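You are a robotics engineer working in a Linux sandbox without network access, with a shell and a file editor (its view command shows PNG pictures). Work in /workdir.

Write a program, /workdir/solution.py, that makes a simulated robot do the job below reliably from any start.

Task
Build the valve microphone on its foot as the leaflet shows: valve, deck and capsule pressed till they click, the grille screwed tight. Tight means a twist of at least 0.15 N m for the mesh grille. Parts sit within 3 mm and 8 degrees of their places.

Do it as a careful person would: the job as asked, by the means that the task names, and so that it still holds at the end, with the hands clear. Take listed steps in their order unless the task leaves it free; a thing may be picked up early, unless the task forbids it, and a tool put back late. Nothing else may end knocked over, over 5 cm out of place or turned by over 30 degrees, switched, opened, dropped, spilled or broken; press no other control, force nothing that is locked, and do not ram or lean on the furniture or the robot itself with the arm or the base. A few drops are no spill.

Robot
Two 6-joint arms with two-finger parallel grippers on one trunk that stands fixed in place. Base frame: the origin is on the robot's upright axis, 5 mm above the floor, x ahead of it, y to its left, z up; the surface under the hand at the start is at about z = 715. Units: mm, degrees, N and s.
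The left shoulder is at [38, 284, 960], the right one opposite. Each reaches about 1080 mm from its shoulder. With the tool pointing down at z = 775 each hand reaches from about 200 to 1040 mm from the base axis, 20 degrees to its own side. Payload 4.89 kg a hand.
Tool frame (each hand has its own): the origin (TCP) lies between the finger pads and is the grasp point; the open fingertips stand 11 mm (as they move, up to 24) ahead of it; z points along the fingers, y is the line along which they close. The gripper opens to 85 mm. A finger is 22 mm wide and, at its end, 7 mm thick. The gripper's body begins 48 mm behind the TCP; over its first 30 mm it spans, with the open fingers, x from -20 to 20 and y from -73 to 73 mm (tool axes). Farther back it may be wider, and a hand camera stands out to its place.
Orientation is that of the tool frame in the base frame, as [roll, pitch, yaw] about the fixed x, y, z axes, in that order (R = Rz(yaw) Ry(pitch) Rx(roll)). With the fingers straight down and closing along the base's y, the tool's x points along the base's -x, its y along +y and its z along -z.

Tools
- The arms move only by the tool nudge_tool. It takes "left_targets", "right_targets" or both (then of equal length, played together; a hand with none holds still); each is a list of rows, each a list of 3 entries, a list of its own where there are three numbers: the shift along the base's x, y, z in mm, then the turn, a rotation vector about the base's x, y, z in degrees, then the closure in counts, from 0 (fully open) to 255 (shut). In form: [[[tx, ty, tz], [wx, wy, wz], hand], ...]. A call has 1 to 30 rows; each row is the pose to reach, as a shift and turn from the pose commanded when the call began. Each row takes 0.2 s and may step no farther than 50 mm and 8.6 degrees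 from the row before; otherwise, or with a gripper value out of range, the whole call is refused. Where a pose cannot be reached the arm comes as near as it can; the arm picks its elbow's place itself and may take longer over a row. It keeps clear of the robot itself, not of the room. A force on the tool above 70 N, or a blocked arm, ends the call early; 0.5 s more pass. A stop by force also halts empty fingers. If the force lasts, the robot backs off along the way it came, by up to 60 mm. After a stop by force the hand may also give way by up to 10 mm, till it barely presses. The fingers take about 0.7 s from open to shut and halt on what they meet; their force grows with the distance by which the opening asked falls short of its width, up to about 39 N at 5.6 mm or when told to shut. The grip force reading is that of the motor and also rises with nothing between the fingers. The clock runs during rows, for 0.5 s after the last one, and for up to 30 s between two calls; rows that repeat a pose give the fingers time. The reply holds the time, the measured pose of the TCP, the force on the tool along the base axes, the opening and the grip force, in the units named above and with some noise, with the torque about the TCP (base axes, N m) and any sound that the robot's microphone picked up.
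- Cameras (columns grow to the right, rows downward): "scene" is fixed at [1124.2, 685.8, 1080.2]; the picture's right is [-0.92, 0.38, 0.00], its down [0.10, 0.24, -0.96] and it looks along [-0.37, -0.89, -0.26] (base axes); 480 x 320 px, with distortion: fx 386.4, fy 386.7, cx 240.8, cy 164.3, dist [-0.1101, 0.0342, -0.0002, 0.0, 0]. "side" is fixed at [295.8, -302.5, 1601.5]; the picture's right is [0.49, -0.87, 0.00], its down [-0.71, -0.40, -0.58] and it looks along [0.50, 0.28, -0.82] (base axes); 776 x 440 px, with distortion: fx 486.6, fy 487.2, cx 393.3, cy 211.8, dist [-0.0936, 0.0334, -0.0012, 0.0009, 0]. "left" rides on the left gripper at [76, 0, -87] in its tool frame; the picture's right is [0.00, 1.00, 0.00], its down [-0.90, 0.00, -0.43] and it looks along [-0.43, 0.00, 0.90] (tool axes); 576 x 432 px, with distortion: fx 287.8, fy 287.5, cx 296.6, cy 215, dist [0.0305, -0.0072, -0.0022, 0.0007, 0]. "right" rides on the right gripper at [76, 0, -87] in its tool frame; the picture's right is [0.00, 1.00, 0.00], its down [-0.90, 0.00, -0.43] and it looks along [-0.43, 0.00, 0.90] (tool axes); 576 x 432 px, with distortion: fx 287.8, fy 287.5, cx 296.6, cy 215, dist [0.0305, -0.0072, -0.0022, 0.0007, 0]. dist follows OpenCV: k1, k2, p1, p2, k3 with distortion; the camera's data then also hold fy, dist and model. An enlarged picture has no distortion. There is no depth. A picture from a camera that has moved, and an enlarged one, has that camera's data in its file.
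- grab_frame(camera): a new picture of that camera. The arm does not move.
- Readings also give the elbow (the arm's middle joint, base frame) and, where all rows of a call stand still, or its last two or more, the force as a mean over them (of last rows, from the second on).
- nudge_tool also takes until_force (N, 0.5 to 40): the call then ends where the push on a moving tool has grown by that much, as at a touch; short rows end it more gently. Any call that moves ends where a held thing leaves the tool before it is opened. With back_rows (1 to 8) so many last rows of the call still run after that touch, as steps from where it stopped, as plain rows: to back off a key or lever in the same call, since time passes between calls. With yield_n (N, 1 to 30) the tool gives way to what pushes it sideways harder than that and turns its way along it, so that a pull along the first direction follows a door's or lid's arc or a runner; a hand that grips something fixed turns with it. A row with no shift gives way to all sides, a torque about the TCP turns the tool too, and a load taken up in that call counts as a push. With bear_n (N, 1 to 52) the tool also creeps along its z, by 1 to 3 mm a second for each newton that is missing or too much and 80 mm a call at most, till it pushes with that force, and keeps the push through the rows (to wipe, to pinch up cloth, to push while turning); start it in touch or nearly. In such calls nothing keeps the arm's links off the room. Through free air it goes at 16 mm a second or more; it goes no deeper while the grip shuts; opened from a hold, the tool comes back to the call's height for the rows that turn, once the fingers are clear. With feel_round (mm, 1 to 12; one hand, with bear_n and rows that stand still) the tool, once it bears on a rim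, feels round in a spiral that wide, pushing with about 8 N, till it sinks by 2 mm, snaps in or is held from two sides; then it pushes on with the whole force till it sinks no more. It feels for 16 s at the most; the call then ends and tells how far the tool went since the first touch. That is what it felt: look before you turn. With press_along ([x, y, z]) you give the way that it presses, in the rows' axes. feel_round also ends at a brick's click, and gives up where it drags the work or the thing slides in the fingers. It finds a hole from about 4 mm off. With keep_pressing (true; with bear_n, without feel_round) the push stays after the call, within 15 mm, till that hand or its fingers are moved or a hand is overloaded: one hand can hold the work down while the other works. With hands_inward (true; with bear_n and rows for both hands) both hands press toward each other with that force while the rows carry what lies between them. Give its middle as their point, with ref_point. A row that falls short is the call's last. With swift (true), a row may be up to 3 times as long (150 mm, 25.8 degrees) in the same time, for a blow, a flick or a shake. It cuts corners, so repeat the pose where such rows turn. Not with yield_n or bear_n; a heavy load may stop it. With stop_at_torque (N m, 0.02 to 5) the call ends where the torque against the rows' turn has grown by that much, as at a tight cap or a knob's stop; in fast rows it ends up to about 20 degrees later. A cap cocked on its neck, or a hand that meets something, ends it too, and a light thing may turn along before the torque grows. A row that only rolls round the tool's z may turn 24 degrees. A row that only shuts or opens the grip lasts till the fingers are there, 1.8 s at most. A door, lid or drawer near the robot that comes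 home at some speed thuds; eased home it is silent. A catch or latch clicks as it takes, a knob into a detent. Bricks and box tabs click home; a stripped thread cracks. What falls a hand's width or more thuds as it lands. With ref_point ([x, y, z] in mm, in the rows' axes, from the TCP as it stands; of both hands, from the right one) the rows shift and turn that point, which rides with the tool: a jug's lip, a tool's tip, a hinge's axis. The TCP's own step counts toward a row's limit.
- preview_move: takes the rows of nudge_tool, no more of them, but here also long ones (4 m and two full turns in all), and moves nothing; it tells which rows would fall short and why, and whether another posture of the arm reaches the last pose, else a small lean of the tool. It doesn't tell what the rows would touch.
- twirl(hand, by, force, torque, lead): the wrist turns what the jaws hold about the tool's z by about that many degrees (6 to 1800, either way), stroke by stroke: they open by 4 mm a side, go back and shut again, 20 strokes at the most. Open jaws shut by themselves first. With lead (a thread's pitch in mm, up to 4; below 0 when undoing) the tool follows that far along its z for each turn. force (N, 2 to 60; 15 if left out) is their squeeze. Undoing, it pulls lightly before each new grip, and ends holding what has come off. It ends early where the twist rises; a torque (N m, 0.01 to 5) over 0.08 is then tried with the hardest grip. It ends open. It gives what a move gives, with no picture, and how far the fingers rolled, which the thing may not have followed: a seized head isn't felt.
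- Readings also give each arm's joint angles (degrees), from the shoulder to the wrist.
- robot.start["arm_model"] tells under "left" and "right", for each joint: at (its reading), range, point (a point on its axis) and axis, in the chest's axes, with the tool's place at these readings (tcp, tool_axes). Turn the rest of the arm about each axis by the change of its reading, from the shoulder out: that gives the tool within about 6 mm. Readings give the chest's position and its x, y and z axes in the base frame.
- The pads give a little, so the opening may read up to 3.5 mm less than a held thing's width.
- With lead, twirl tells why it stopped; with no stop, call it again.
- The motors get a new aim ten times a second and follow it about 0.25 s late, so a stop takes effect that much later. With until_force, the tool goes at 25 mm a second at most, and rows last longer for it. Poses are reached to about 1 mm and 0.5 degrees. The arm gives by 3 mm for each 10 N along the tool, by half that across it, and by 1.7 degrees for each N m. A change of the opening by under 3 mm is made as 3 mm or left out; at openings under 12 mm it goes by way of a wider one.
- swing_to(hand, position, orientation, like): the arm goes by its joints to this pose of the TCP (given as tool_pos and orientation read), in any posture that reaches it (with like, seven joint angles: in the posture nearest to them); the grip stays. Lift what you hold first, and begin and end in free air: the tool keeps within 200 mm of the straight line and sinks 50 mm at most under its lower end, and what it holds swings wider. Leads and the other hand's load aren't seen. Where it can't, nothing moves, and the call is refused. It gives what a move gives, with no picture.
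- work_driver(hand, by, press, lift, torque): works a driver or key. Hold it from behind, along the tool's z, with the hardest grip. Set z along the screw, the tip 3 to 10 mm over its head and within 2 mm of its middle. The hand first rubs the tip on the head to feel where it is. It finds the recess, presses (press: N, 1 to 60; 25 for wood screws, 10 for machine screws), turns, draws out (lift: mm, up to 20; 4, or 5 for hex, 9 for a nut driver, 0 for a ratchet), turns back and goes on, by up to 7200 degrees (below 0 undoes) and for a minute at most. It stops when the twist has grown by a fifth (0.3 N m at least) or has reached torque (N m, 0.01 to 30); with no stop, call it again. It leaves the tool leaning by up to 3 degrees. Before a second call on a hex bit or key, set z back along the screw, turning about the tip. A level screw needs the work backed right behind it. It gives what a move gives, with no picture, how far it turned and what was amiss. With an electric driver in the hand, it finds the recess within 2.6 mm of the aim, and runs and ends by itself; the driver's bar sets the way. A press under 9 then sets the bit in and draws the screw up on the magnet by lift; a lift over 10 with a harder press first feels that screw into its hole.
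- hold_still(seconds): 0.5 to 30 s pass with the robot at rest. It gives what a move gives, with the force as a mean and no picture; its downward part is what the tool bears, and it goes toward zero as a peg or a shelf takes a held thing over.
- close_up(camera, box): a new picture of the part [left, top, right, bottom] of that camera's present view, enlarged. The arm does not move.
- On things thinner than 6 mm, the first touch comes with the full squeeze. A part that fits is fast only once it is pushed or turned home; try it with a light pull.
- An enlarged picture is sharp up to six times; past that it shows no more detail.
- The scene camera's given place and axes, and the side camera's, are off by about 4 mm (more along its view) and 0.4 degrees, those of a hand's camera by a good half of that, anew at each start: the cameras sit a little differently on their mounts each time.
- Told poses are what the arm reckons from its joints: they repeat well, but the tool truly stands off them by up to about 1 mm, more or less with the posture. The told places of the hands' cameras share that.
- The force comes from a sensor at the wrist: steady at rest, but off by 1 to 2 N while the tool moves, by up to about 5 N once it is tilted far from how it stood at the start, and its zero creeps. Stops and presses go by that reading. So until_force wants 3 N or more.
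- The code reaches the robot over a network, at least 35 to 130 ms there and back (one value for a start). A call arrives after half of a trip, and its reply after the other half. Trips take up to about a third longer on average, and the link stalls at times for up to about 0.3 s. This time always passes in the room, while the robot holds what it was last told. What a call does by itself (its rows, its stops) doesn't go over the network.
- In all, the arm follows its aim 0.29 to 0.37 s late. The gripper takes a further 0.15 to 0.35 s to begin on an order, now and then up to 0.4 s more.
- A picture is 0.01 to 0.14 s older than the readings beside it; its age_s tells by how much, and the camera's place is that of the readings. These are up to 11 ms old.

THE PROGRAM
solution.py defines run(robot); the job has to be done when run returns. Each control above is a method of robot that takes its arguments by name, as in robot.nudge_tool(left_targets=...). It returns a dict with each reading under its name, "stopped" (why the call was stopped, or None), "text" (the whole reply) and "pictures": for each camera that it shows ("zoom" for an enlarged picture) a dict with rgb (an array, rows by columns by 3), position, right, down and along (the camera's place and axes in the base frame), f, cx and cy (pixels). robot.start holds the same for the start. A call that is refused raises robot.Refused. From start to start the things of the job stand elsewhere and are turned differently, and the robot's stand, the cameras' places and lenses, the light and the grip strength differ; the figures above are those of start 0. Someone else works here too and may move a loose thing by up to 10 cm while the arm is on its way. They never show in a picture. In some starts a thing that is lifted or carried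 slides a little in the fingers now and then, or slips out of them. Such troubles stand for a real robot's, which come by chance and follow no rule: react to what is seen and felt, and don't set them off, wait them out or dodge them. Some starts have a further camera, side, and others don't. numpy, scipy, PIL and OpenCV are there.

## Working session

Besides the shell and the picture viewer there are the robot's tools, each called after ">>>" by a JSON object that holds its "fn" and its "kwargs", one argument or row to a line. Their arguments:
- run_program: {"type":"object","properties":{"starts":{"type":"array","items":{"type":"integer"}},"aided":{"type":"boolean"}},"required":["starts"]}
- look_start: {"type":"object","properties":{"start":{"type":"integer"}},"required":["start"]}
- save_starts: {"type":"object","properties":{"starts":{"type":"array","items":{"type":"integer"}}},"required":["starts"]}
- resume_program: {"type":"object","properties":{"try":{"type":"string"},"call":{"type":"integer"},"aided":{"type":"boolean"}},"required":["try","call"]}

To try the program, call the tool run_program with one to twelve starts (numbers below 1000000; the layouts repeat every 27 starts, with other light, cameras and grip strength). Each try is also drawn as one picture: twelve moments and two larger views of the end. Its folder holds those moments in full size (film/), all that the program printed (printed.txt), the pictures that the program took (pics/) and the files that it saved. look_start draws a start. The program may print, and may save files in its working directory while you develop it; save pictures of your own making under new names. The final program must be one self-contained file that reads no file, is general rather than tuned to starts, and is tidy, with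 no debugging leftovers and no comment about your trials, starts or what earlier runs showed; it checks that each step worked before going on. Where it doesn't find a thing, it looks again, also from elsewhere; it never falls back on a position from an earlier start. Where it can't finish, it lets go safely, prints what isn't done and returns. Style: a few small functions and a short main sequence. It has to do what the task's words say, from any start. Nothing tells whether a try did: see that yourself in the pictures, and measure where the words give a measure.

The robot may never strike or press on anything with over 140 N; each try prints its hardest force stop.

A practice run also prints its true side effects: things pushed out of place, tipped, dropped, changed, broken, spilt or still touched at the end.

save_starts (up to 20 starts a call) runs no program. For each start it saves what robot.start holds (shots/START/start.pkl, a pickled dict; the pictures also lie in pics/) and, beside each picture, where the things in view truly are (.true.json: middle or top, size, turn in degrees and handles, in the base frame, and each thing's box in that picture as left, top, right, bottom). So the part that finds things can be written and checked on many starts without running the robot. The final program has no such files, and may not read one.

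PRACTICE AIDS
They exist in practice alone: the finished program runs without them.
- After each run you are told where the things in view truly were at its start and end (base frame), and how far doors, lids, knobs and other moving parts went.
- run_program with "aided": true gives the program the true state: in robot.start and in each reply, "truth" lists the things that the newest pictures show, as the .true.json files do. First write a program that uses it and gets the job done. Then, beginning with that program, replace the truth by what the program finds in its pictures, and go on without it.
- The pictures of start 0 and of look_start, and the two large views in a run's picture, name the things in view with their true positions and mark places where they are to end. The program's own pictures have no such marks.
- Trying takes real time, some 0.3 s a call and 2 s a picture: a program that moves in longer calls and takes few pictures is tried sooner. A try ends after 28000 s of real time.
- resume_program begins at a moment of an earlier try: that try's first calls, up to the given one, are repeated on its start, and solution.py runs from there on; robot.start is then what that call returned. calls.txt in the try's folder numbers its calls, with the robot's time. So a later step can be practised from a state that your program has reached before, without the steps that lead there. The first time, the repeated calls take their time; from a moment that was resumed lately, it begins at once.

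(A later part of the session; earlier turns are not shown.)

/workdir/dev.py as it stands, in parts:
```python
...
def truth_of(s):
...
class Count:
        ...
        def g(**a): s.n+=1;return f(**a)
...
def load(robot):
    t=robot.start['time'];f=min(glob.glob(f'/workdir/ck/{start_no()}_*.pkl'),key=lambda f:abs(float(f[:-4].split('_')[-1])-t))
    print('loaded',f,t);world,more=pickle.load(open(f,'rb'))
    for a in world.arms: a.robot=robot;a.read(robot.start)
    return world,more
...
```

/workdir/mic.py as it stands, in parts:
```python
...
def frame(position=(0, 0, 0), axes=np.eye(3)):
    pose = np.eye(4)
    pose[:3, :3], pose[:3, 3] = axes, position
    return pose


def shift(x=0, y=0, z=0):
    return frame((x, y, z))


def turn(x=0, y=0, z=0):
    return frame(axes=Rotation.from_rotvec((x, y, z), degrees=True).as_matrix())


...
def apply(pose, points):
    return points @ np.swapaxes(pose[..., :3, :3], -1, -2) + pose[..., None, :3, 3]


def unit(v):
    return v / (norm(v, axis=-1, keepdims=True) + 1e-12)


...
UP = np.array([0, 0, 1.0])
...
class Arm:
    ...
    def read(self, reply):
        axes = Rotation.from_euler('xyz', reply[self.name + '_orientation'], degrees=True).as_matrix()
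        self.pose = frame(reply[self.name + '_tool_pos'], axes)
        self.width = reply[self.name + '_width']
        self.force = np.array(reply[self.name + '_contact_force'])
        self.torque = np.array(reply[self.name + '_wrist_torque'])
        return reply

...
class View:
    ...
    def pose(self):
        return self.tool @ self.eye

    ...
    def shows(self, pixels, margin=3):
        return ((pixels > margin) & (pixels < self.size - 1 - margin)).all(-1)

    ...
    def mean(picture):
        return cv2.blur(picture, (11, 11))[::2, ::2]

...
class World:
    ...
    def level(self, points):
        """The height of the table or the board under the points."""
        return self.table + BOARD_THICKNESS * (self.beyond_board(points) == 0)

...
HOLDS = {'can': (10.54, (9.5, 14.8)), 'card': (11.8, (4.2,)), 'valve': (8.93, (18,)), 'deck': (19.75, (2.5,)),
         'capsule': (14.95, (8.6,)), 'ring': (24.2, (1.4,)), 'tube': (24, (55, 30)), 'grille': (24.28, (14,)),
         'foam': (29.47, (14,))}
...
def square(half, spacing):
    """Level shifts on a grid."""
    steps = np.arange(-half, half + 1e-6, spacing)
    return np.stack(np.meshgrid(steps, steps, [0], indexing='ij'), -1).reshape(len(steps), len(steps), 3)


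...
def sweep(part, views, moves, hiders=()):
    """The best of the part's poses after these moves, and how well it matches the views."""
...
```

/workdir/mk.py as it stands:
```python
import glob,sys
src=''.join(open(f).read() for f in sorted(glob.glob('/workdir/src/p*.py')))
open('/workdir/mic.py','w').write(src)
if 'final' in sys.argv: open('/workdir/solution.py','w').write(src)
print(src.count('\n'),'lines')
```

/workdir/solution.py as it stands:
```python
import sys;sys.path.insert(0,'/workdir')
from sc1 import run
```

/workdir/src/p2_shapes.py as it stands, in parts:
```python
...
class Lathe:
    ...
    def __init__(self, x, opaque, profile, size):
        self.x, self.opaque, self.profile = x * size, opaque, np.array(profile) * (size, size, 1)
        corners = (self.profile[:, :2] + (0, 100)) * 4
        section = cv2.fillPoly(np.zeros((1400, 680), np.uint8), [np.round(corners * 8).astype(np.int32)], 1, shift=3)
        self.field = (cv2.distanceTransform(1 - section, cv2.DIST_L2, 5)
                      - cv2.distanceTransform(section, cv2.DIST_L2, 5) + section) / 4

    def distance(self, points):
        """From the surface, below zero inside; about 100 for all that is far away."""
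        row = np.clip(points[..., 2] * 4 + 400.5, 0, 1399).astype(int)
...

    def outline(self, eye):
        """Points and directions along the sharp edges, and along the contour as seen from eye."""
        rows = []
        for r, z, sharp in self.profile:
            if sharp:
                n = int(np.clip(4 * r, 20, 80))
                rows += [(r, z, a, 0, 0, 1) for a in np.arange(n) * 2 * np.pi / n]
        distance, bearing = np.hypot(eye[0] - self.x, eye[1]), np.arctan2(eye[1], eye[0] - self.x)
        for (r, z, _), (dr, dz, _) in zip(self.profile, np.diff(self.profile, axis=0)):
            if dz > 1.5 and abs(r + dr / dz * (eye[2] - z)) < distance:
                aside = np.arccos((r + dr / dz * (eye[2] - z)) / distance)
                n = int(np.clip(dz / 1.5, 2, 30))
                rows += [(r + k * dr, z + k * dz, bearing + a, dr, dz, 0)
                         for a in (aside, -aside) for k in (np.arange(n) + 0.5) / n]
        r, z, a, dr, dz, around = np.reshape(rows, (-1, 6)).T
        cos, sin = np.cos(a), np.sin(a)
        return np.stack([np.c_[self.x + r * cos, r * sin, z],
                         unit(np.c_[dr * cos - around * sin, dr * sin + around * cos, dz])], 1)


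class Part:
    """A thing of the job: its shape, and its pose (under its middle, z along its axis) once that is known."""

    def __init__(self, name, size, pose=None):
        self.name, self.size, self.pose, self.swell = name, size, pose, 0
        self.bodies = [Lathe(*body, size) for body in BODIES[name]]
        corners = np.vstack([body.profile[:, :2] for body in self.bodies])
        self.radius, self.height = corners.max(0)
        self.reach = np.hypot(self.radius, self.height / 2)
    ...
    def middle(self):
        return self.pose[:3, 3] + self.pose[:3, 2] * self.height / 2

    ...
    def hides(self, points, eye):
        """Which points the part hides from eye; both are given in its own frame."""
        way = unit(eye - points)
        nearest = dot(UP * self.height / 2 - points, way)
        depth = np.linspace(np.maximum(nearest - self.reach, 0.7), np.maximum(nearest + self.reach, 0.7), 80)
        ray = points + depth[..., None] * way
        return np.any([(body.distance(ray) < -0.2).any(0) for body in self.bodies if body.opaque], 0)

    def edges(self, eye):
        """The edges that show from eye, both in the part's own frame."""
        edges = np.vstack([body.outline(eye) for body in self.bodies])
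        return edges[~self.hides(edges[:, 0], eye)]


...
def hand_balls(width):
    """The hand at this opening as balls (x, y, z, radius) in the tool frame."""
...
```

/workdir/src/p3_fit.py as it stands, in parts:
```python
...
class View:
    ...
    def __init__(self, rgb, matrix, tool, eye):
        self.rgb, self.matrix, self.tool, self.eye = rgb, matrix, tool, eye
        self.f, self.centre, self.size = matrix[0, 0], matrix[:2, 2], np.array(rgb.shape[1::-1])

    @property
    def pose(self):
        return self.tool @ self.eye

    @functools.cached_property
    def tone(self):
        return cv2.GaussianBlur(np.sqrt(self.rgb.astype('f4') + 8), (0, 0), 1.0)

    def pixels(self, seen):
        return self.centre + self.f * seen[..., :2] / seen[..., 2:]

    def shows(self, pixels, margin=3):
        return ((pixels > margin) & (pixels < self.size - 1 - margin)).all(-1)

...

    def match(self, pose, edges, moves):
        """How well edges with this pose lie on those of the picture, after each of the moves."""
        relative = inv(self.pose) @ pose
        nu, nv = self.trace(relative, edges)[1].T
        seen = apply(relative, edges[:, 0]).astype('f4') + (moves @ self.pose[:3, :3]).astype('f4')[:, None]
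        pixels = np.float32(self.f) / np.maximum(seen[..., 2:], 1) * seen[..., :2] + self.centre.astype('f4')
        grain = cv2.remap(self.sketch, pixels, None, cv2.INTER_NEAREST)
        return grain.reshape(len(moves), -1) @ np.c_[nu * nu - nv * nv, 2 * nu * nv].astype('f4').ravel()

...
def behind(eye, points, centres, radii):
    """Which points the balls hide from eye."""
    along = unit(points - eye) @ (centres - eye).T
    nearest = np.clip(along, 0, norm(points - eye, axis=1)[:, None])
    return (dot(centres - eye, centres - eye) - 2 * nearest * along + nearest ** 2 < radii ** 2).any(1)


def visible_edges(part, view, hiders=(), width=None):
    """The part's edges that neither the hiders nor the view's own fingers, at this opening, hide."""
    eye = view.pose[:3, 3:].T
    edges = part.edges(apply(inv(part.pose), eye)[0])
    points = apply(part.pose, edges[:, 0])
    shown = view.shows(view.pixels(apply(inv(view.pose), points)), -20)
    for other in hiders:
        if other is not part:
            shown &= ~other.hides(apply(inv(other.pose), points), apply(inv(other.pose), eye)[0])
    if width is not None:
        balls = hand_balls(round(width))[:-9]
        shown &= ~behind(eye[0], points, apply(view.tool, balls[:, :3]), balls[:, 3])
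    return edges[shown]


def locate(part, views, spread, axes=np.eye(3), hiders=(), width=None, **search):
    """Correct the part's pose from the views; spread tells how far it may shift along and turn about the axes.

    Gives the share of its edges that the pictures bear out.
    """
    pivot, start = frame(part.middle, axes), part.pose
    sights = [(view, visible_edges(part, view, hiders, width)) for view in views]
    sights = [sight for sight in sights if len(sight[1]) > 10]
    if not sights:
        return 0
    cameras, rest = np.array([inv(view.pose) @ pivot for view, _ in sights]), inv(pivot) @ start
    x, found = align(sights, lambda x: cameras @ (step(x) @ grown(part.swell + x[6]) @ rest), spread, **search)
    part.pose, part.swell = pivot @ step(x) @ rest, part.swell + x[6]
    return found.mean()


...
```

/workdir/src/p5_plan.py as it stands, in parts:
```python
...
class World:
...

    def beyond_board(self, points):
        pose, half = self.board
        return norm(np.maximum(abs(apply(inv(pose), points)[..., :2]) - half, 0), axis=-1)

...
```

```bash
cd /workdir && cat > t8.py <<'E'
import sys,time
from dev import *
ims=[]
for n in map(int,sys.argv[1:]):
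    w,views=pickle.load(open(f'data/x{n}.pkl','rb'));T=truth_of(n);foot=w.parts['foot']
    pts=square(450,2)+foot.pose[:3,3];out=[]
    pts[...,2]=w.level(pts)+15
    total=looks=0;col=0
    for view in views:
        pixels = view.pixels(apply(inv(view.pose), pts))
        total = total + np.sqrt(cv2.remap(view.bustle, pixels.astype('f4') / 8, None, cv2.INTER_LINEAR) + 1e-6)
        looks = looks + view.shows(pixels, 0);col=col+cv2.remap(view.rgb,pixels.astype('f4'),None,cv2.INTER_LINEAR)*1.
    b=total/(looks+.5)
    im=cv2.applyColorMap((b*700).clip(0,255).astype('u1'),cv2.COLORMAP_JET)
    for k,t in T.items():
        if k in HOLDS: cv2.circle(im,tuple(((np.array(t['centre'][:2])-foot.pose[:2,3]+450)/2).astype(int)[::-1].tolist()),3,(255,255,255),1)
    ims.append(np.vstack([im,(col/np.maximum(looks,1)[...,None])[...,::-1].astype('u1')]))
    print(n,{k:round(float(b[tuple(((np.array(t['centre'][:2])-foot.pose[:2,3]+450)/2).astype(int))]),2) for k,t in T.items() if k in HOLDS})
cv2.imwrite('v/a.png',np.hstack(ims))
E
python3 t8.py 0 4 11 16
```

```text
0 {'can': 0.49, 'card': 0.53, 'ring': 0.39, 'tube': 0.32, 'foam': 0.19, 'valve': 0.41, 'deck': 0.39, 'capsule': 0.44, 'grille': 0.43}
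4 {'can': 0.43, 'card': 0.42, 'ring': 0.43, 'tube': 0.3, 'foam': 0.22, 'valve': 0.38, 'deck': 0.35, 'capsule': 0.44, 'grille': 0.46}
11 {'can': 0.44, 'card': 0.5, 'ring': 0.49, 'tube': 0.31, 'foam': 0.21, 'valve': 0.43, 'deck': 0.42, 'capsule': 0.42, 'grille': 0.42}
16 {'can': 0.46, 'card': 0.45, 'ring': 0.39, 'tube': 0.12, 'foam': 0.22, 'valve': 0.42, 'deck': 0.4, 'capsule': 0.54, 'grille': 0.48}
```

View /workdir/v/a.png

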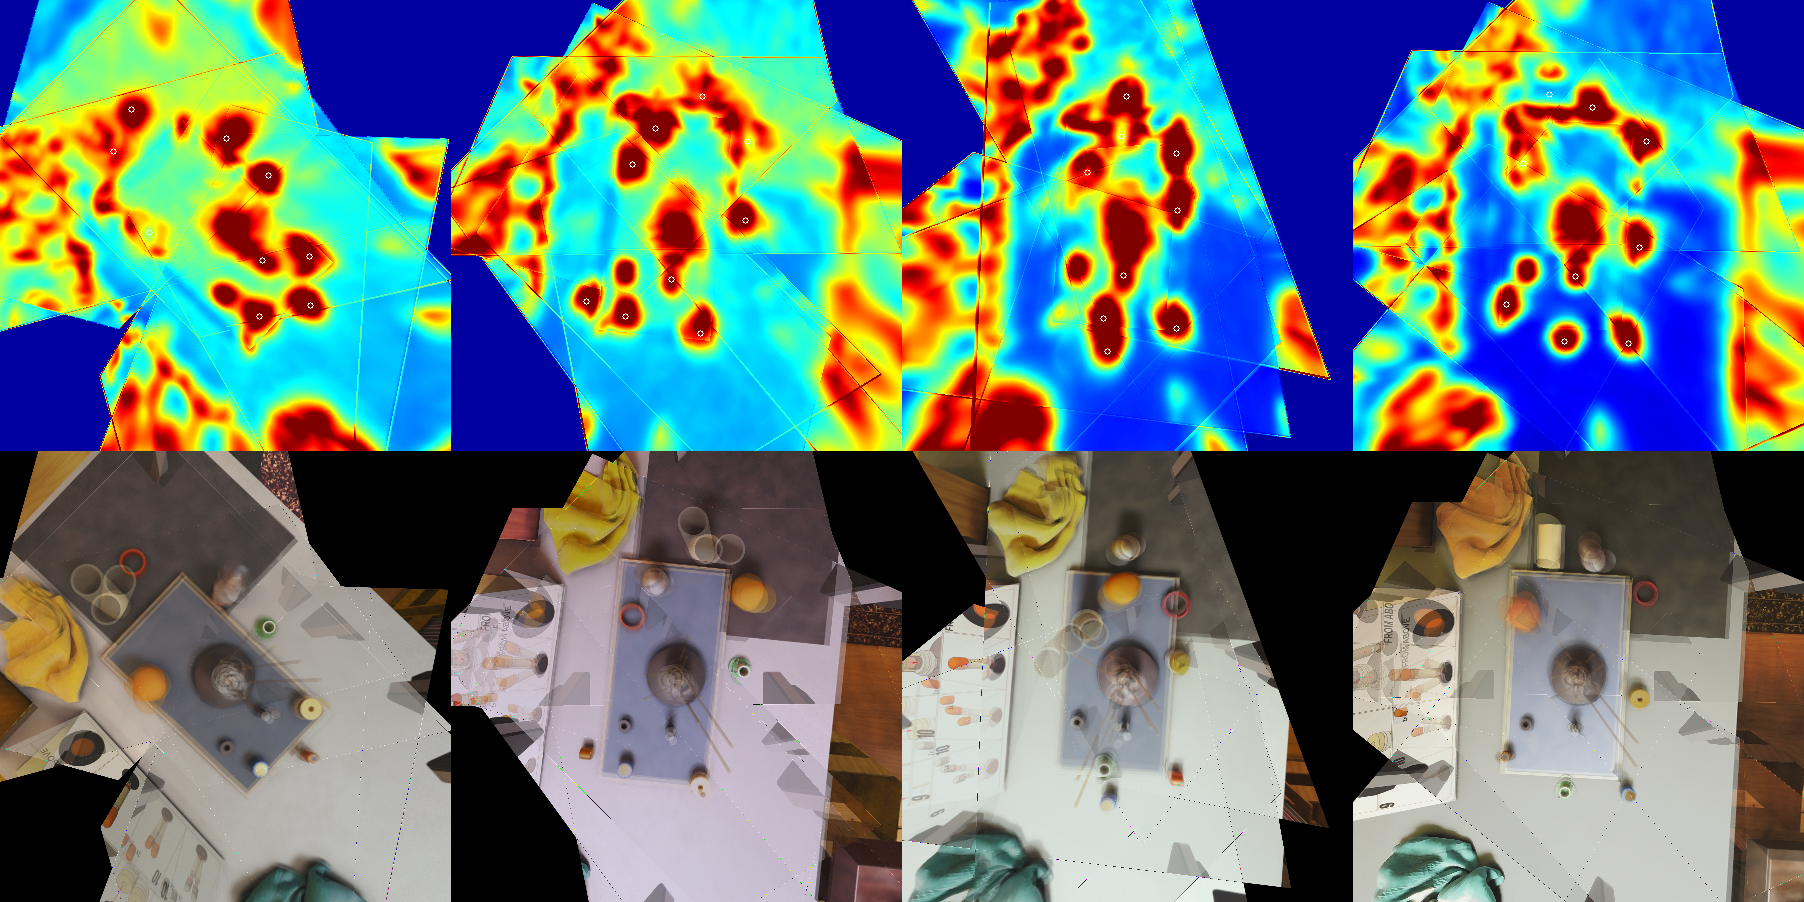

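```bash
cd /workdir && python3 - <<'E'
import re
p='src/p3_fit.py';s=open(p).read()
a=s.index("    @functools.cached_property\n    def bustle");b=s.index("    def match(")
s=s[:a]+s[b:]
a=s.index("def visible_edges");b=s.index("def locate")
s=s[:a]+'''def visible_edges(part, view, hiders=(), width=None, most=999):
    """The part's edges that neither the hiders nor the view's own fingers, at this opening, hide."""
    eye = view.pose[:3, 3]
    edges = part.edges(apply(inv(part.pose), eye[None])[0], most)
    points = apply(part.pose, edges[:, 0])
    shown = view.shows(view.pixels(apply(inv(view.pose), points)), -20)
    for other in hiders:
        if other.name != part.name and behind(eye, part.middle[None], other.middle[None], other.reach + part.reach):
            shown &= ~other.hides(apply(inv(other.pose), points), apply(inv(other.pose), eye[None])[0])
    if width is not None:
        balls = hand_balls(round(width))[:-9]
        shown &= ~behind(eye, points, apply(view.tool, balls[:, :3]), balls[:, 3])
    return edges[shown]


'''+s[b:]
open(p,'w').write(s)
p='src/p2_shapes.py';s=open(p).read()
s=s.replace('''    def edges(self, eye):
        """The edges that show from eye, both in the part's own frame."""
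        edges = np.vstack([body.outline(eye) for body in self.bodies])
''','''    def edges(self, eye, most):
        """At most so many points on the edges that show from eye, all in the part's own frame."""
        edges = np.vstack([body.outline(eye) for body in self.bodies])
        edges = edges[::len(edges) // most + 1]
''')
a=s.index("    def outline(self, eye):");b=s.index("class Part:")
s=s[:a]+'''    def sweep(self, rows):
        """Points and directions from rows of radius, height, angle and the rates at which these change."""
        r, z, a, dr, dz, around = np.reshape(rows, (-1, 6)).T
        cos, sin = np.cos(a), np.sin(a)
        return np.stack([np.transpose([self.x + r * cos, r * sin, z]),
                         unit(np.transpose([dr * cos - around * sin, dr * sin + around * cos, dz]))], 1)

    def outline(self, eye):
        """Points and directions along the sharp edges, and along the contour as seen from eye."""
        rows = []
        distance, bearing = np.hypot(eye[0] - self.x, eye[1]), np.arctan2(eye[1], eye[0] - self.x)
        for (r, z, _), (dr, dz, _) in zip(self.profile.tolist(), np.diff(self.profile, axis=0).tolist()):
            if dz > 1.5 and abs(r + dr / dz * (eye[2] - z)) < distance:
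                aside, n = np.arccos((r + dr / dz * (eye[2] - z)) / distance), min(int(dz / 1.5) + 1, 30)
                rows += [(r + (k + 0.5) / n * dr, z + (k + 0.5) / n * dz, bearing + a, dr, dz, 0)
                         for a in (aside, -aside) for k in range(n)]
        return np.vstack([self.circles, self.sweep(rows)])


'''+s[b:]
s=s.replace('''cv2.DIST_L2, 5) + section) / 4
''','''cv2.DIST_L2, 5) + section) / 4
        self.circles = self.sweep([(r, z, a, 0, 0, 1) for r, z, sharp in self.profile if sharp
                                   for a in np.linspace(0, 2 * np.pi, int(np.clip(4 * r, 20, 80)), False)])
''')
s=s.replace("np.maximum(nearest + self.reach, 0.7), 80)","np.maximum(nearest + self.reach, 0.7),\n                            int(self.reach) + 10)")
open(p,'w').write(s)
E
cat > src/p6_find.py <<'E'


# ---------------------------------------------------------------- finding things

UPRIGHT = [turn()]
LEANING = [turn(z=bearing) @ turn(y=tilt) for tilt in (15, 30, 162) for bearing in range(0, 360, 45)]
TOPPLED = [turn(y=180)] + [turn(z=bearing) @ turn(y=90) for bearing in range(0, 360, 24)]


def grid(half, spacing):
    """Level shifts in a square."""
    steps = np.arange(-half, half + 1e-6, spacing)
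    return np.stack(np.meshgrid(steps, steps, [0]), -1).reshape(-1, 3)


def placed(part, pose):
    part = copy.copy(part)
    part.pose = pose
    return part


def slide(part, views, moves=np.zeros((1, 3)), hiders=()):
    """The part after the one of the moves with which it matches the views best; its score tells how well."""
    total, looks = np.zeros(len(moves)), 1
    for view in views:
        if view.shows(view.pixels(apply(inv(view.pose), part.middle[None])))[0]:
            edges = visible_edges(part, view, hiders, most=170)
            if len(edges) > 10:
                total, looks = total + view.match(part.pose, edges, moves) / 80, looks + len(edges) / 80
    part = placed(part, shift(*moves[total.argmax()]) @ part.pose)
    part.score = total.max() / looks
    return part


def best(parts, count):
    return sorted(parts, key=lambda part: -part.score)[:count]


def spun(part, views, hiders=()):
    """A part with two rods or holes, turned about its axis to match the views."""
    return best([slide(placed(part, part.pose @ turn(z=angle)), views, grid(1.5, 1.5), hiders)
                 for angle in range(0, 180, 6)], 1)[0]


def likely_feet(views, places):
    """Fits of the foot, of any size, near these places, the likeliest first."""
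    moves, feet = np.vstack([grid(40, 3.2) + UP * z for z in (-5, 3)]), []
    for foot in best([slide(placed(foot, frame(place)), views, moves)
                      for foot in [Part('foot', size) for size in (0.94, 1, 1.06)] for place in places], 8):
        foot = spun(foot, views)
        locate(foot, views, [5, 5, 8, 0.1, 0.1, 8, 4], width=85, reaches=(4, 3, 2, 1.4, 1, 0.7))
        pose = foot.pose @ shift(z=-foot.swell * foot.height / 200)
        feet.append(slide(Part('foot', foot.size * (1 + foot.swell / 100), pose), views))
    return best(feet, 8)


def find_board(foot, views):
    """The pose of the middle of the board under the foot, and half its length and width."""
    distances = np.arange(70, 330)
    rim = np.array([((x, y, 0), (0, 1, 0)) for x in (-6, 0) for y in range(-80, 81, 5)], float)
    lines = np.array([sum(view.match(pose @ shift(150), rim, np.outer(distances - 150, pose[:3, 0])) for view in views)
                      for pose in (foot.pose @ turn(z=angle) for angle in range(360))]).reshape(4, 90, -1)
    angle = lines.max(2).sum(0).argmax()
    ahead, back = distances[lines[:, angle].argmax(1)].reshape(2, 2)
    return foot.pose @ turn(z=angle) @ shift(*(ahead - back) / 2), (ahead + back) / 2


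def guesses(world, part, views, places, postures, moves):
    """For each place and posture, the best match of the part as it would rest on the bench nearby."""
    others = world.others(part)
    for place in places:
        spots = place + moves
        spots[:, 2] = world.level(spots)
        for other in others:
            spots = spots[norm((spots - other.middle)[:, :2], axis=1) > other.radius + 5]
        for posture in postures if len(spots) else ():
            pose = frame(axes=world.board[0][:3, :3]) @ posture @ shift(z=-part.height / 2)
            pose = shift(*place[:2], world.table - apply(pose, part.rim)[:, 2].min()) @ pose
            yield slide(placed(part, pose), views, spots - (*place[:2], world.table), others if len(places) < 5 else ())


def likeliest(world, part, views, places, postures):
    """Seek the part in these postures round the places, then in all postures where it seems to be."""
    rough = best(guesses(world, part, views, places, postures, grid(49, 2.8)), 3)
    near = [guess.middle for guess in rough if guess.score > 0.8 * rough[0].score] or places[:1]
    postures = UPRIGHT + LEANING + TOPPLED + [turn(z=12) @ posture for posture in TOPPLED[1:]]
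    fits = best(guesses(world, part, views, near, postures, grid(16, 2)), 8)
    for fit in fits:
        locate(fit, views, [4, 4, 3, 8, 8, 0.01, 0.3], fit.pose[:3, :3], world.others(part), reaches=(2, 1.3, 0.8, 0.5))
    return best([slide(fit, views, hiders=world.others(part)) for fit in fits], 8)
E
python3 - <<'E'
p='/workdir/src/p5_plan.py';s=open(p).read()
s=s.replace('''    def beyond_board(''','''    def others(self, part):
        return [other for other in self.parts.values() if other.name != part.name]

    def beyond_board(''')
open(p,'w').write(s)
E
python3 mk.py; cat > t8.py <<'E'
import sys,time
from dev import *
cv2.setNumThreads(1)
for n in map(int,sys.argv[1:]):
    w,views=pickle.load(open(f'data/x{n}.pkl','rb'));T=truth_of(n);foot=w.parts['foot']
    places=foot.pose[:3,3]+grid(400,100);places=places[w.beyond_board(places)<200];out=[]
    for name in ('tube','foam','grille','deck','card','ring','capsule','valve','can','holder'):
        t=time.time();f=likeliest(w,Part(name,foot.size),views,places,UPRIGHT)
        tilt=lambda p:round(np.degrees(np.arccos(p.pose[2,2])))
        alt=[g for g in f if norm(g.middle-f[0].middle)>5 or g.pose[:3,2]@f[0].pose[:3,2]<.97][:1]
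        tr=T.get(name);e=norm(f[0].middle-tr['centre']).round(1) if tr else None
        out.append(f"{n} {name:8s} {f[0].score:.2f} err {e} tilt {tilt(f[0])}/{tr and tr['tilt']} alt {[(round(float(g.score),2),tilt(g),round(norm(g.middle-f[0].middle))) for g in alt]} {time.time()-t:.1f}s")
        if e is not None and e<4 or e is None and f[0].score>.35: w.parts[name]=f[0]
    print('\n'.join(out),flush=True)
E
export OMP_NUM_THREADS=1 OPENBLAS_NUM_THREADS=1; python3 t8.py 0 4 6 & python3 t8.py 8 9 11; wait
```

```text
920 lines
8 tube     0.53 err 0.5 tilt 90/90 alt [(0.53, 90, 0)] 2.0s
8 foam     0.59 err 0.6 tilt 0/0 alt [] 1.1s
8 grille   0.47 err 1.7 tilt 179/180 alt [(0.33, 11, 7)] 1.0s
8 deck     0.49 err 1.2 tilt 1/0 alt [(0.42, 13, 447)] 1.5s
8 card     0.54 err 1.4 tilt 1/0 alt [] 1.1s
8 ring     0.59 err 1.2 tilt 179/0 alt [(0.59, 1, 0)] 1.2s
8 capsule  0.50 err 1.8 tilt 2/0 alt [] 1.0s
8 valve    0.42 err 1.0 tilt 0/0 alt [(0.37, 177, 7)] 1.2s
8 can      0.47 err 1.5 tilt 1/0 alt [(0.44, 179, 0)] 1.0s
8 holder   0.51 err None tilt 2/None alt [(0.45, 179, 0)] 1.0s
0 tube     0.60 err 0.5 tilt 180/0 alt [(0.59, 0, 0)] 1.5s
0 foam     0.57 err 1.0 tilt 0/0 alt [(0.33, 179, 4)] 1.0s
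0 grille   0.47 err 0.8 tilt 14/14 alt [(0.29, 162, 6)] 1.4s
0 deck     0.55 err 1.3 tilt 1/0 alt [(0.46, 179, 0)] 1.1s
0 card     0.60 err 1.2 tilt 0/0 alt [] 1.6s
0 ring     0.67 err 0.9 tilt 180/0 alt [(0.67, 0, 0)] 1.2s
0 capsule  0.47 err 1.8 tilt 0/0 alt [] 1.2s
0 valve    0.46 err 2.0 tilt 0/0 alt [(0.41, 177, 8)] 1.3s
0 can      0.55 err 1.4 tilt 1/0 alt [(0.53, 179, 0)] 1.0s
0 holder   0.52 err None tilt 1/None alt [(0.46, 179, 0)] 1.2s
9 tube     0.61 err 0.7 tilt 0/0 alt [(0.61, 180, 0)] 1.7s
9 foam     0.62 err 1.2 tilt 0/0 alt [] 1.1s
9 grille   0.48 err 0.8 tilt 0/0 alt [(0.37, 178, 1)] 1.3s
9 deck     0.61 err 1.5 tilt 1/0 alt [(0.51, 179, 0)] 1.4s
9 card     0.57 err 0.6 tilt 1/0 alt [] 1.2s
9 ring     0.69 err 1.5 tilt 0/0 alt [(0.69, 180, 0)] 1.2s
9 capsule  0.47 err 1.3 tilt 90/90 alt [(0.42, 88, 6)] 1.6s
9 valve    0.50 err 1.1 tilt 0/0 alt [(0.45, 178, 6)] 1.2s
9 can      0.52 err 0.7 tilt 1/0 alt [(0.5, 180, 0)] 0.9s
9 holder   0.45 err 0.9 tilt 0/0 alt [(0.42, 180, 0)] 1.1s
4 tube     0.54 err 2.5 tilt 180/0 alt [(0.54, 0, 0)] 1.7s
4 foam     0.55 err 2.6 tilt 0/0 alt [(0.42, 7, 5)] 0.9s
4 grille   0.45 err 2.4 tilt 0/0 alt [(0.31, 178, 1)] 1.1s
4 deck     0.46 err 366.1 tilt 11/0 alt [(0.43, 179, 1)] 1.4s
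4 card     0.54 err 253.7 tilt 179/0 alt [(0.42, 0, 253)] 1.5s
4 ring     0.68 err 2.6 tilt 179/0 alt [(0.67, 1, 0)] 1.7s
4 capsule  0.44 err 3.4 tilt 3/0 alt [(0.35, 28, 1)] 0.9s
4 valve    0.43 err 2.3 tilt 0/0 alt [(0.39, 178, 7)] 1.0s
4 can      0.38 err 3.5 tilt 90/90 alt [(0.38, 89, 0)] 1.3s
4 holder   0.49 err None tilt 2/None alt [(0.39, 176, 7)] 1.1s
6 tube     0.58 err 1.7 tilt 180/0 alt [(0.57, 0, 0)] 1.5s
6 foam     0.61 err 2.0 tilt 1/0 alt [(0.45, 179, 13)] 1.0s
6 grille   0.31 err 62.6 tilt 14/90 alt [(0.3, 15, 6)] 0.9s
6 deck     0.56 err 1.9 tilt 1/0 alt [(0.49, 14, 408)] 1.5s
6 card     0.47 err 1.4 tilt 6/0 alt [] 1.1s
6 ring     0.68 err 1.9 tilt 180/0 alt [(0.68, 0, 0)] 1.1s
6 capsule  0.51 err 2.0 tilt 6/0 alt [] 1.5s
6 valve    0.40 err 0.9 tilt 0/0 alt [(0.35, 178, 6)] 1.2s
6 can      0.57 err 1.6 tilt 2/0 alt [(0.55, 173, 2)] 0.9s
6 holder   0.52 err None tilt 1/None alt [(0.48, 180, 0)] 1.3s
11 tube     0.59 err 1.0 tilt 0/0 alt [(0.59, 180, 0)] 2.0s
11 foam     0.54 err 0.6 tilt 0/0 alt [(0.36, 14, 6)] 0.9s
11 grille   0.50 err 0.4 tilt 1/0 alt [(0.37, 179, 0)] 1.1s
11 deck     0.43 err 114.0 tilt 15/26 alt [(0.42, 165, 0)] 1.1s
11 card     0.46 err 1.1 tilt 1/0 alt [(0.35, 14, 6)] 1.5s
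11 ring     0.63 err 0.9 tilt 0/0 alt [(0.62, 180, 0)] 1.3s
11 capsule  0.41 err 2.5 tilt 2/0 alt [] 1.2s
11 valve    0.44 err 1.5 tilt 0/0 alt [(0.39, 177, 8)] 1.4s
11 can      0.44 err 1.6 tilt 90/90 alt [(0.43, 90, 0)] 1.2s
11 holder   0.47 err None tilt 1/None alt [(0.42, 179, 0)] 1.5s
```

```bash
cd /workdir && python3 - <<'E'
p='/workdir/src/p6_find.py';s=open(p).read()
a=s.index("def slide(");b=s.index("def best(")
s=s[:a]+'''def slide(part, views, moves=np.zeros((1, 3)), hiders=()):
    """The part after the move with which it matches the views best.

    Its score tells how well its edges match on average, its evidence how many of them match.
    """
    total, count = np.zeros(len(moves)), 0
    for view in views:
        if view.shows(view.pixels(apply(inv(view.pose), part.middle[None])))[0]:
            edges = visible_edges(part, view, hiders, most=170 if len(moves) > 20 else 999)
            if len(edges) > 10:
                total, count = total + view.match(part.pose, edges, moves), count + len(edges)
    part = placed(part, shift(*moves[total.argmax()]) @ part.pose)
    part.score, part.evidence = total.max() / (count + 80), total.max() - 0.25 * count
    return part


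'''+s[b:]
s=s.replace('''    return best([slide(fit, views, hiders=world.others(part)) for fit in fits], 8)
''','''    fits = [slide(fit, views, hiders=world.others(part)) for fit in fits]
    for fit in fits:
        fit.hue = hue_share(fit, views)
        fit.score += 0.3 * min(fit.hue, 0.4)
    return max(fits, key=lambda fit: (fit.score > best(fits, 1)[0].score - 0.04, fit.evidence))


def recognise(world, names, views, places):
    """Seek these parts round the places, and enter those that are found."""
    for postures, enough in ((UPRIGHT, 0.55), (UPRIGHT + LEANING[8:16:2] + TOPPLED, 0.45)):
        def seek(name):
            return likeliest(world, Part(name, world.size), views, places, postures)
        fits = [seek(name) for name in names if name not in world.parts]
        while fits and best(fits, 1)[0].score > enough:
            fit, *fits = best(fits, len(fits))
            if any(norm((fit.middle - other.middle)[:2]) < other.radius for other in world.others(fit)):
                fits.append(seek(fit.name))
            else:
                world.parts[fit.name] = fit
''')
s=s.replace('''def guesses(''','''def hue_share(part, views):
    """How much of the part's surface shows the colour that it should have."""
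    hue, tolerance, least, most = COLOURS[part.name]
    samples = []
    for view in views:
        pixels = view.pixels(apply(inv(view.pose) @ part.pose, part.rim * (0.9, 0.9, 0.96) + UP * 0.02 * part.height))
        u, v = pixels[view.shows(pixels)].astype(int).T
        samples += list(view.rgb[v, u])
    h, s, _ = cv2.cvtColor(np.float32([samples + [(0, 0, 0)]]) / 255, cv2.COLOR_RGB2HSV)[0].T
    part.hs = h, s
    return np.mean((abs((h - hue + 180) % 360 - 180) <= tolerance) & (s >= least) & (s <= most))


def guesses(''')
s=s.replace('''

def grid(''','''
# Hue, how far it may be off, and the least and the most saturation.
COLOURS = {'can': (18, 18, 0.4, 1), 'card': (120, 45, 0.2, 1), 'capsule': (220, 25, 0.4, 1), 'deck': (42, 17, 0.25, 1),
           'ring': (0, 16, 0.45, 1), 'foam': (22, 18, 0.55, 1), 'tube': (35, 25, 0.1, 0.6), 'grille': (25, 35, 0, 0.7),
           'valve': (0, 180, 0, 0.4), 'holder': (0, 180, 0, 0.4)}


def grid(''',1)
open(p,'w').write(s)
E
python3 mk.py; cat > t8.py <<'E'
import sys,time
from dev import *
cv2.setNumThreads(1)
NAMES=('tube','foam','grille','deck','card','ring','capsule','valve','can','holder')
for n in map(int,sys.argv[1:]):
    w,views=pickle.load(open(f'data/x{n}.pkl','rb'));T=truth_of(n);foot=w.parts['foot'];w.size=foot.size
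    places=foot.pose[:3,3]+grid(400,100);places=places[w.beyond_board(places)<200];out=[];t=time.time()
    recognise(w,NAMES,views,places)
    for name in NAMES:
        f=w.parts.get(name)
        if f is None: out.append(name+' MISSING');continue
        tilt=round(np.degrees(np.arccos(f.pose[2,2])));tr=T.get(name);bad=''
        if name in('ring','tube'): tilt=min(tilt,180-tilt)
        if tr and (norm(f.middle-tr['centre'])>4 or abs(tilt-tr['tilt'])>7): bad=f" BAD {norm(f.middle-tr['centre']):.0f} {tilt}/{tr['tilt']}"
        if name=='card' and tr: g=spun(f,views);bad+=' yaw %d'%((np.degrees(np.arctan2(g.pose[1,0],g.pose[0,0]))-tr['yaw']+90)%180-90)
        out.append(f"{name[:4]} {f.score:.2f} h{f.hue:.1f}"+bad+('' if tr else '?'))
    print(n,'|'.join(out),f'{time.time()-t:.0f}s',flush=True)
    w.scans_=None;pickle.dump(w,open(f'data/y{n}.pkl','wb'))
E
export OMP_NUM_THREADS=1 OPENBLAS_NUM_THREADS=1; python3 t8.py 0 1 2 3 4 5 & python3 t8.py 6 8 9 10 11 16; wait
```

```text
959 lines
6 tube 0.80 h0.9|foam 0.82 h1.0|gril 0.52 h0.9|deck 0.72 h0.7|card 0.62 h0.3 yaw -46|ring 0.87 h0.7|caps 0.60 h0.2|valv 0.56 h1.0|can 0.75 h0.6|hold 0.64 h0.8? 25s
0 tube 0.82 h0.8|foam 0.76 h1.0|gril 0.64 h0.9|deck 0.76 h0.7|card 0.76 h0.4 yaw -2|ring 0.79 h0.5|caps 0.53 h0.1|valv 0.62 h1.0|can 0.73 h0.6|hold 0.64 h1.0? 27s
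8 tube 0.74 h1.0|foam 0.76 h1.0|gril 0.69 h1.0|deck 0.66 h0.7|card 0.69 h0.3 yaw -1|ring 0.76 h0.7|caps 0.56 h0.1|valv 0.59 h0.9|can 0.63 h0.8|hold 0.63 h1.0? 12s
1 tube 0.77 h0.9|foam 0.73 h0.8|gril 0.66 h0.7|deck 0.58 h0.6|card 0.72 h0.3 yaw -1|ring 0.88 h0.7|caps 0.68 h0.3|valv 0.58 h1.0|can 0.71 h0.7|hold 0.58 h0.9? 16s
9 tube 0.81 h0.6|foam 0.82 h0.4|gril 0.66 h0.8|deck 0.75 h0.3|card 0.76 h0.5 yaw 1|ring 0.77 h0.5|caps 0.61 h0.3|valv 0.66 h1.0|can 0.70 h0.7|hold 0.57 h0.9 26s
2 tube 0.79 h0.8|foam 0.80 h0.7|gril 0.71 h0.8|deck 0.70 h0.7|card 0.62 h0.2 yaw 2|ring 0.78 h0.8|caps 0.61 h0.1|valv 0.58 h0.9|can 0.62 h0.7|hold 0.67 h1.0 25s
3 tube 0.80 h0.9|foam 0.76 h1.0|gril 0.66 h1.0|deck 0.76 h0.6|card 0.68 h0.3 yaw 2|ring 0.86 h0.5|caps 0.67 h0.3|valv 0.69 h1.0|can 0.83 h0.9|hold 0.64 h0.9? 15s
10 tube 0.74 h0.9|foam 0.74 h1.0|gril 0.67 h0.9|deck 0.70 h0.7|card 0.55 h0.2 yaw -3|ring 0.84 h0.7|caps 0.66 h0.5|valv 0.65 h0.9|can 0.70 h0.7|hold 0.59 h0.9 26s
4 tube 0.75 h0.8|foam 0.75 h0.9|gril 0.65 h0.7|deck 0.50 h0.2|card 0.64 h0.3 yaw -69|ring 0.83 h0.5|caps 0.51 h0.1|valv 0.62 h1.0|can 0.56 h0.8|hold 0.61 h1.0? 34s
11 tube 0.77 h0.8|foam 0.74 h0.5|gril 0.71 h0.8|deck 0.70 h0.9|card 0.54 h0.2 yaw 0|ring 0.78 h0.5|caps 0.48 h0.1|valv 0.59 h1.0|can 0.59 h0.6|hold 0.59 h1.0? 38s
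5 tube 0.81 h0.9|foam 0.80 h1.0|gril 0.69 h1.0|deck 0.76 h1.0|card 0.62 h0.3 yaw 44|ring 0.88 h0.7|caps 0.55 h0.1|valv 0.61 h1.0|can 0.74 h0.7|hold 0.55 h0.9? 35s
16 tube 0.75 h1.0|foam 0.73 h0.9|gril 0.67 h1.0|deck 0.70 h0.9|card 0.55 h0.2 yaw 1|ring 0.79 h0.6|caps 0.52 h0.1|valv 0.60 h1.0|can 0.71 h0.5|hold 0.64 h1.0? 41s
```

```bash
cd /workdir && grep -h -o "heard[^\"\\]\{0,60\}" -r runs/*/printed.txt | sort | uniq -c | sort -rn | head; grep -h "run \|slow" runs/01[0-8]*/printed.txt | cut -c1-220 | sed -n '12,30p'; grep -n "def tool" -A3 -r old/*.py | head -12; ls old
```

```text
      6 heard: snap']
   run 484 140.69 [ 0.62 -0.62]: t=323.8 z=893.80 F=[-0.2  0.8  2. ] M=[-0.09  0.1   0.03] w=46.0  []
   run 564 138.84 [-0.21 -0.46]: t=332.3 z=892.00 F=[-0.2 -1.2  2.4] M=[ 0.1  -0.1   0.02] w=46.0  []
   run 644 138.74 [-0.27 -0.02]: t=333.8 z=891.90 F=[-0.3  0.3  2.4] M=[-0.02  0.06  0.02] w=46.0  []
   run 724 138.53 [0.06 0.06]: t=335.7 z=891.70 F=[-2.3  0.9  3.6] M=[-0.2  -0.14  0.05] w=46.0  []
   run 804 138.11 [ 0.3  -0.26]: t=337.1 z=891.30 F=[-0.8  0.4  2. ] M=[0.06 0.   0.01] w=46.0  []
   run 868 136.67 [-0.24 -0.08]: t=345.3 z=889.90 F=[-1.  -1.2  4.9] M=[ 0.12 -0.09  0.04] w=44.8  []
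   run 932 136.67 [-0.18 -0.25]: t=346.9 z=889.90 F=[0.1 0.8 3.4] M=[-0.14  0.06 -0.01] w=44.8  []
   run 996 136.57 [-0.01 -0.16]: t=348.6 z=889.80 F=[ 0.  -1.9  3.4] M=[-0.17 -0.07  0.02] w=44.8  []
   run 1060 136.36 [-0.05 -0.34]: t=350.0 z=889.60 F=[ 0.4 -2.   1.8] M=[-0.15 -0.01  0.03] w=44.8  []
   slow 1065 134.81 [ 0.05 -0.1 ]: t=358.8 z=888.10 F=[-2.9 -1.  14.6] M=[-0.17  0.07  0.05] w=46.4  []
   slow 1072 134.70 [ 0.03 -0.01]: t=360.3 z=888.00 F=[-3.4  0.3 16.3] M=[-0.08  0.15  0.06] w=46.4  []
   slow 1078 134.70 [0.13 0.02]: t=361.9 z=888.00 F=[-3.7 -1.4 14.5] M=[-0.12  0.02  0.03] w=46.4  []
   slow 1084 134.91 [ 0.4  -0.17]: t=363.4 z=888.20 F=[-3.8  0.9 16. ] M=[-0.08  0.13  0.04] w=46.4  []
   slow 1090 134.91 [ 0.44 -0.23]: t=364.8 z=888.20 F=[-3.3  0.1 14.1] M=[-0.05  0.12  0.03] w=46.4  []
   slow 1096 134.81 [ 0.49 -0.16]: t=366.5 z=888.10 F=[-3.6 -0.4 15.1] M=[-0.07  0.05  0.  ] w=46.4  []
   slow 1102 134.81 [ 0.44 -0.15]: t=368.0 z=888.10 F=[-2.7 -1.  14.7] M=[-0.1   0.09  0.03] w=46.4  []
   slow 1108 134.81 [ 0.4  -0.05]: t=369.5 z=888.10 F=[-1.7 -1.1 13.4] M=[-0.19  0.02  0.  ] w=46.4  []
   slow 1114 134.71 [ 0.49 -0.09]: t=370.9 z=888.00 F=[-2.7  0.4 13.2] M=[-0.07  0.11  0.03] w=46.4  []
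   slow 1120 134.70 [0.4 0. ]: t=372.4 z=888.00 F=[-1.2 -1.4 12.9] M=[-0.02  0.06  0.01] w=46.4  []
old/lib0.py:6:def tool(yaw,tilt=0,az=None):
old/lib0.py-7-    R=rv([0,0,yaw])@DOWN
old/lib0.py-8-    if tilt:
old/lib0.py-9-        az=yaw if az is None else az
--
old/pad0.py:11:def toolview(x):
old/pad0.py-12-    v=View(x['pic']);p,R=x['pose'];v.p=R.T@(v.p-p);v.R=R.T@v.R;return v
old/pad0.py-13-if __name__=='__main__':
old/pad0.py-14-  ims=[]
cal.pkl
cal0.py
cal1.py
cal2.pkl
ex2.py
fit0.py
kin0.py
lib0.py
pad0.py
pad1.py
padd.pkl
```

```bash
cd /workdir && grep -h "run \|slow" runs/01[0-8]*/printed.txt | cut -c1-200 | sed -n '31,48p'; grep -h "heard" runs/*/printed.txt | cut -c1-260 | head -6; sed -n 6,12p old/lib0.py
```

```text
   slow 1125 134.70 [ 0.55 -0.05]: t=373.9 z=888.00 F=[-3.5  0.4 15.5] M=[-0.04  0.12  0.03] w=46.4  []
   slow 1131 134.71 [0.5  0.01]: t=375.4 z=888.00 F=[-3.4  0.2 14. ] M=[-0.06  0.05  0.05] w=46.4  []
   slow 1137 134.60 [0.36 0.  ]: t=376.8 z=887.90 F=[-4.5 -1.1 15.5] M=[-0.05  0.    0.09] w=46.4  []
   slow 1143 134.60 [0.49 0.09]: t=378.3 z=887.90 F=[-3.7 -1.9 13.2] M=[-0.06  0.    0.17] w=46.4  []
   slow 1149 134.50 [0.54 0.14]: t=379.8 z=887.80 F=[-4.9 -0.7 15.8] M=[-0.13 -0.07  0.21] w=46.4  []
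   slow 1155 134.50 [0.53 0.08]: t=381.2 z=887.80 F=[-1.5 -2.2 15.4] M=[-0.01 -0.05  0.24] w=46.4  []
   slow 1161 133.47 [0.57 0.31]: t=382.7 z=886.80 F=[-3.7 -0.9 13.7] M=[-0.12  0.03  0.37] w=46.0  []
   slow 1167 131.72 [0.51 0.33]: t=384.2 z=885.10 F=[-3.5 -1.6 13.8] M=[0.03 0.   0.2 ] w=45.6  []
   slow 1173 130.58 [0.86 0.68]: t=385.7 z=884.00 F=[-1.6 -1.2 13.6] M=[-0.18 -0.15  0.46] w=44.8  []
   slow 1178 129.87 [1.69 1.54]: t=387.1 z=883.30 F=[-1.   1.2 14.4] M=[-0.07 -0.26  0.68] w=45.2  []
   slow 1184 129.77 [1.9  1.46]: t=388.6 z=883.20 F=[ 1.   0.6 14.4] M=[-0.19 -0.21  0.71] w=45.2  []
   slow 1190 129.67 [2.14 1.54]: t=390.1 z=883.10 F=[ 0.7  0.  15. ] M=[-0.09 -0.28  0.72] w=45.2  []
   slow 1196 130.08 [2.83 1.23]: t=391.6 z=883.50 F=[ 0.6  0.9 16.1] M=[-0.22 -0.21  0.74] w=45.2  []
   slow 1202 129.87 [2.5  0.97]: t=393.0 z=883.30 F=[ 2.6 -1.5 13.8] M=[-0.18 -0.24  0.67] w=45.2  []
   slow 1208 129.77 [2.53 1.21]: t=394.5 z=883.20 F=[ 0.1  0.1 16.7] M=[-0.18 -0.09  0.72] w=45.2  []
   slow 1214 129.67 [2.5  1.18]: t=396.0 z=883.10 F=[ 0.9 -1.7 14.6] M=[-0.23 -0.04  0.7 ] w=45.2  []
   slow 1220 129.36 [2.49 1.35]: t=397.5 z=882.80 F=[ 1.1 -1.5 15.4] M=[-0.27 -0.07  0.7 ] w=45.6  []
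   slow 1226 129.26 [2.3  1.19]: t=398.9 z=882.70 F=[ 0.8 -1.4 14.9] M=[-0.3  -0.04  0.73] w=45.6  []
   push 73.65 [0.58 0.15]: t=100.7 z=835.90 F=[-1.2  0.4 11.4] M=[0.09 0.08 0.02] w=17.2 stopped=None ["left joints allow a turn about the tool's z of: [220.0, -120.0]", 'heard: snap']
   push 129.03 [ 0.01 -0.06]: t=140.7 z=887.80 F=[0.7 2.6 9.8] M=[ 0.    0.03 -0.03] w=40.3 stopped=None ["left joints allow a turn about the tool's z of: [170.0, -170.0]", 'heard: snap']
   bear 73.61 [ 0.78 -0.22]: t=110.7 z=836.20 F=[-1.2  0.3 15.7] M=[ 0.06  0.06 -0.03] w=17.2  ['heard: snap']
   bear 129.26 [ 0.34 -0.04]: t=149.2 z=888.20 F=[ 0.9 -0.2 15. ] M=[ 0.05  0.3  -0.01] w=40.3  ['heard: snap']
   bear 74.41 [ 2.52 -0.14]: t=123.7 z=876.70 F=[ 1.   0.1 21.2] M=[-0.02  0.08  0.  ] w=0.0  ['heard: snap']
   bear 128.28 [ 0.52 -1.11]: t=161.4 z=887.70 F=[-7.1 -0.6 37.8] M=[ 0.    0.28 -0.01] w=0.0  ['heard: snap']
def tool(yaw,tilt=0,az=None):
    R=rv([0,0,yaw])@DOWN
    if tilt:
        az=yaw if az is None else az
        R=rv(np.array([np.sin(np.radians(az)),-np.cos(np.radians(az)),0])*tilt)@R
    return R
class B:
```

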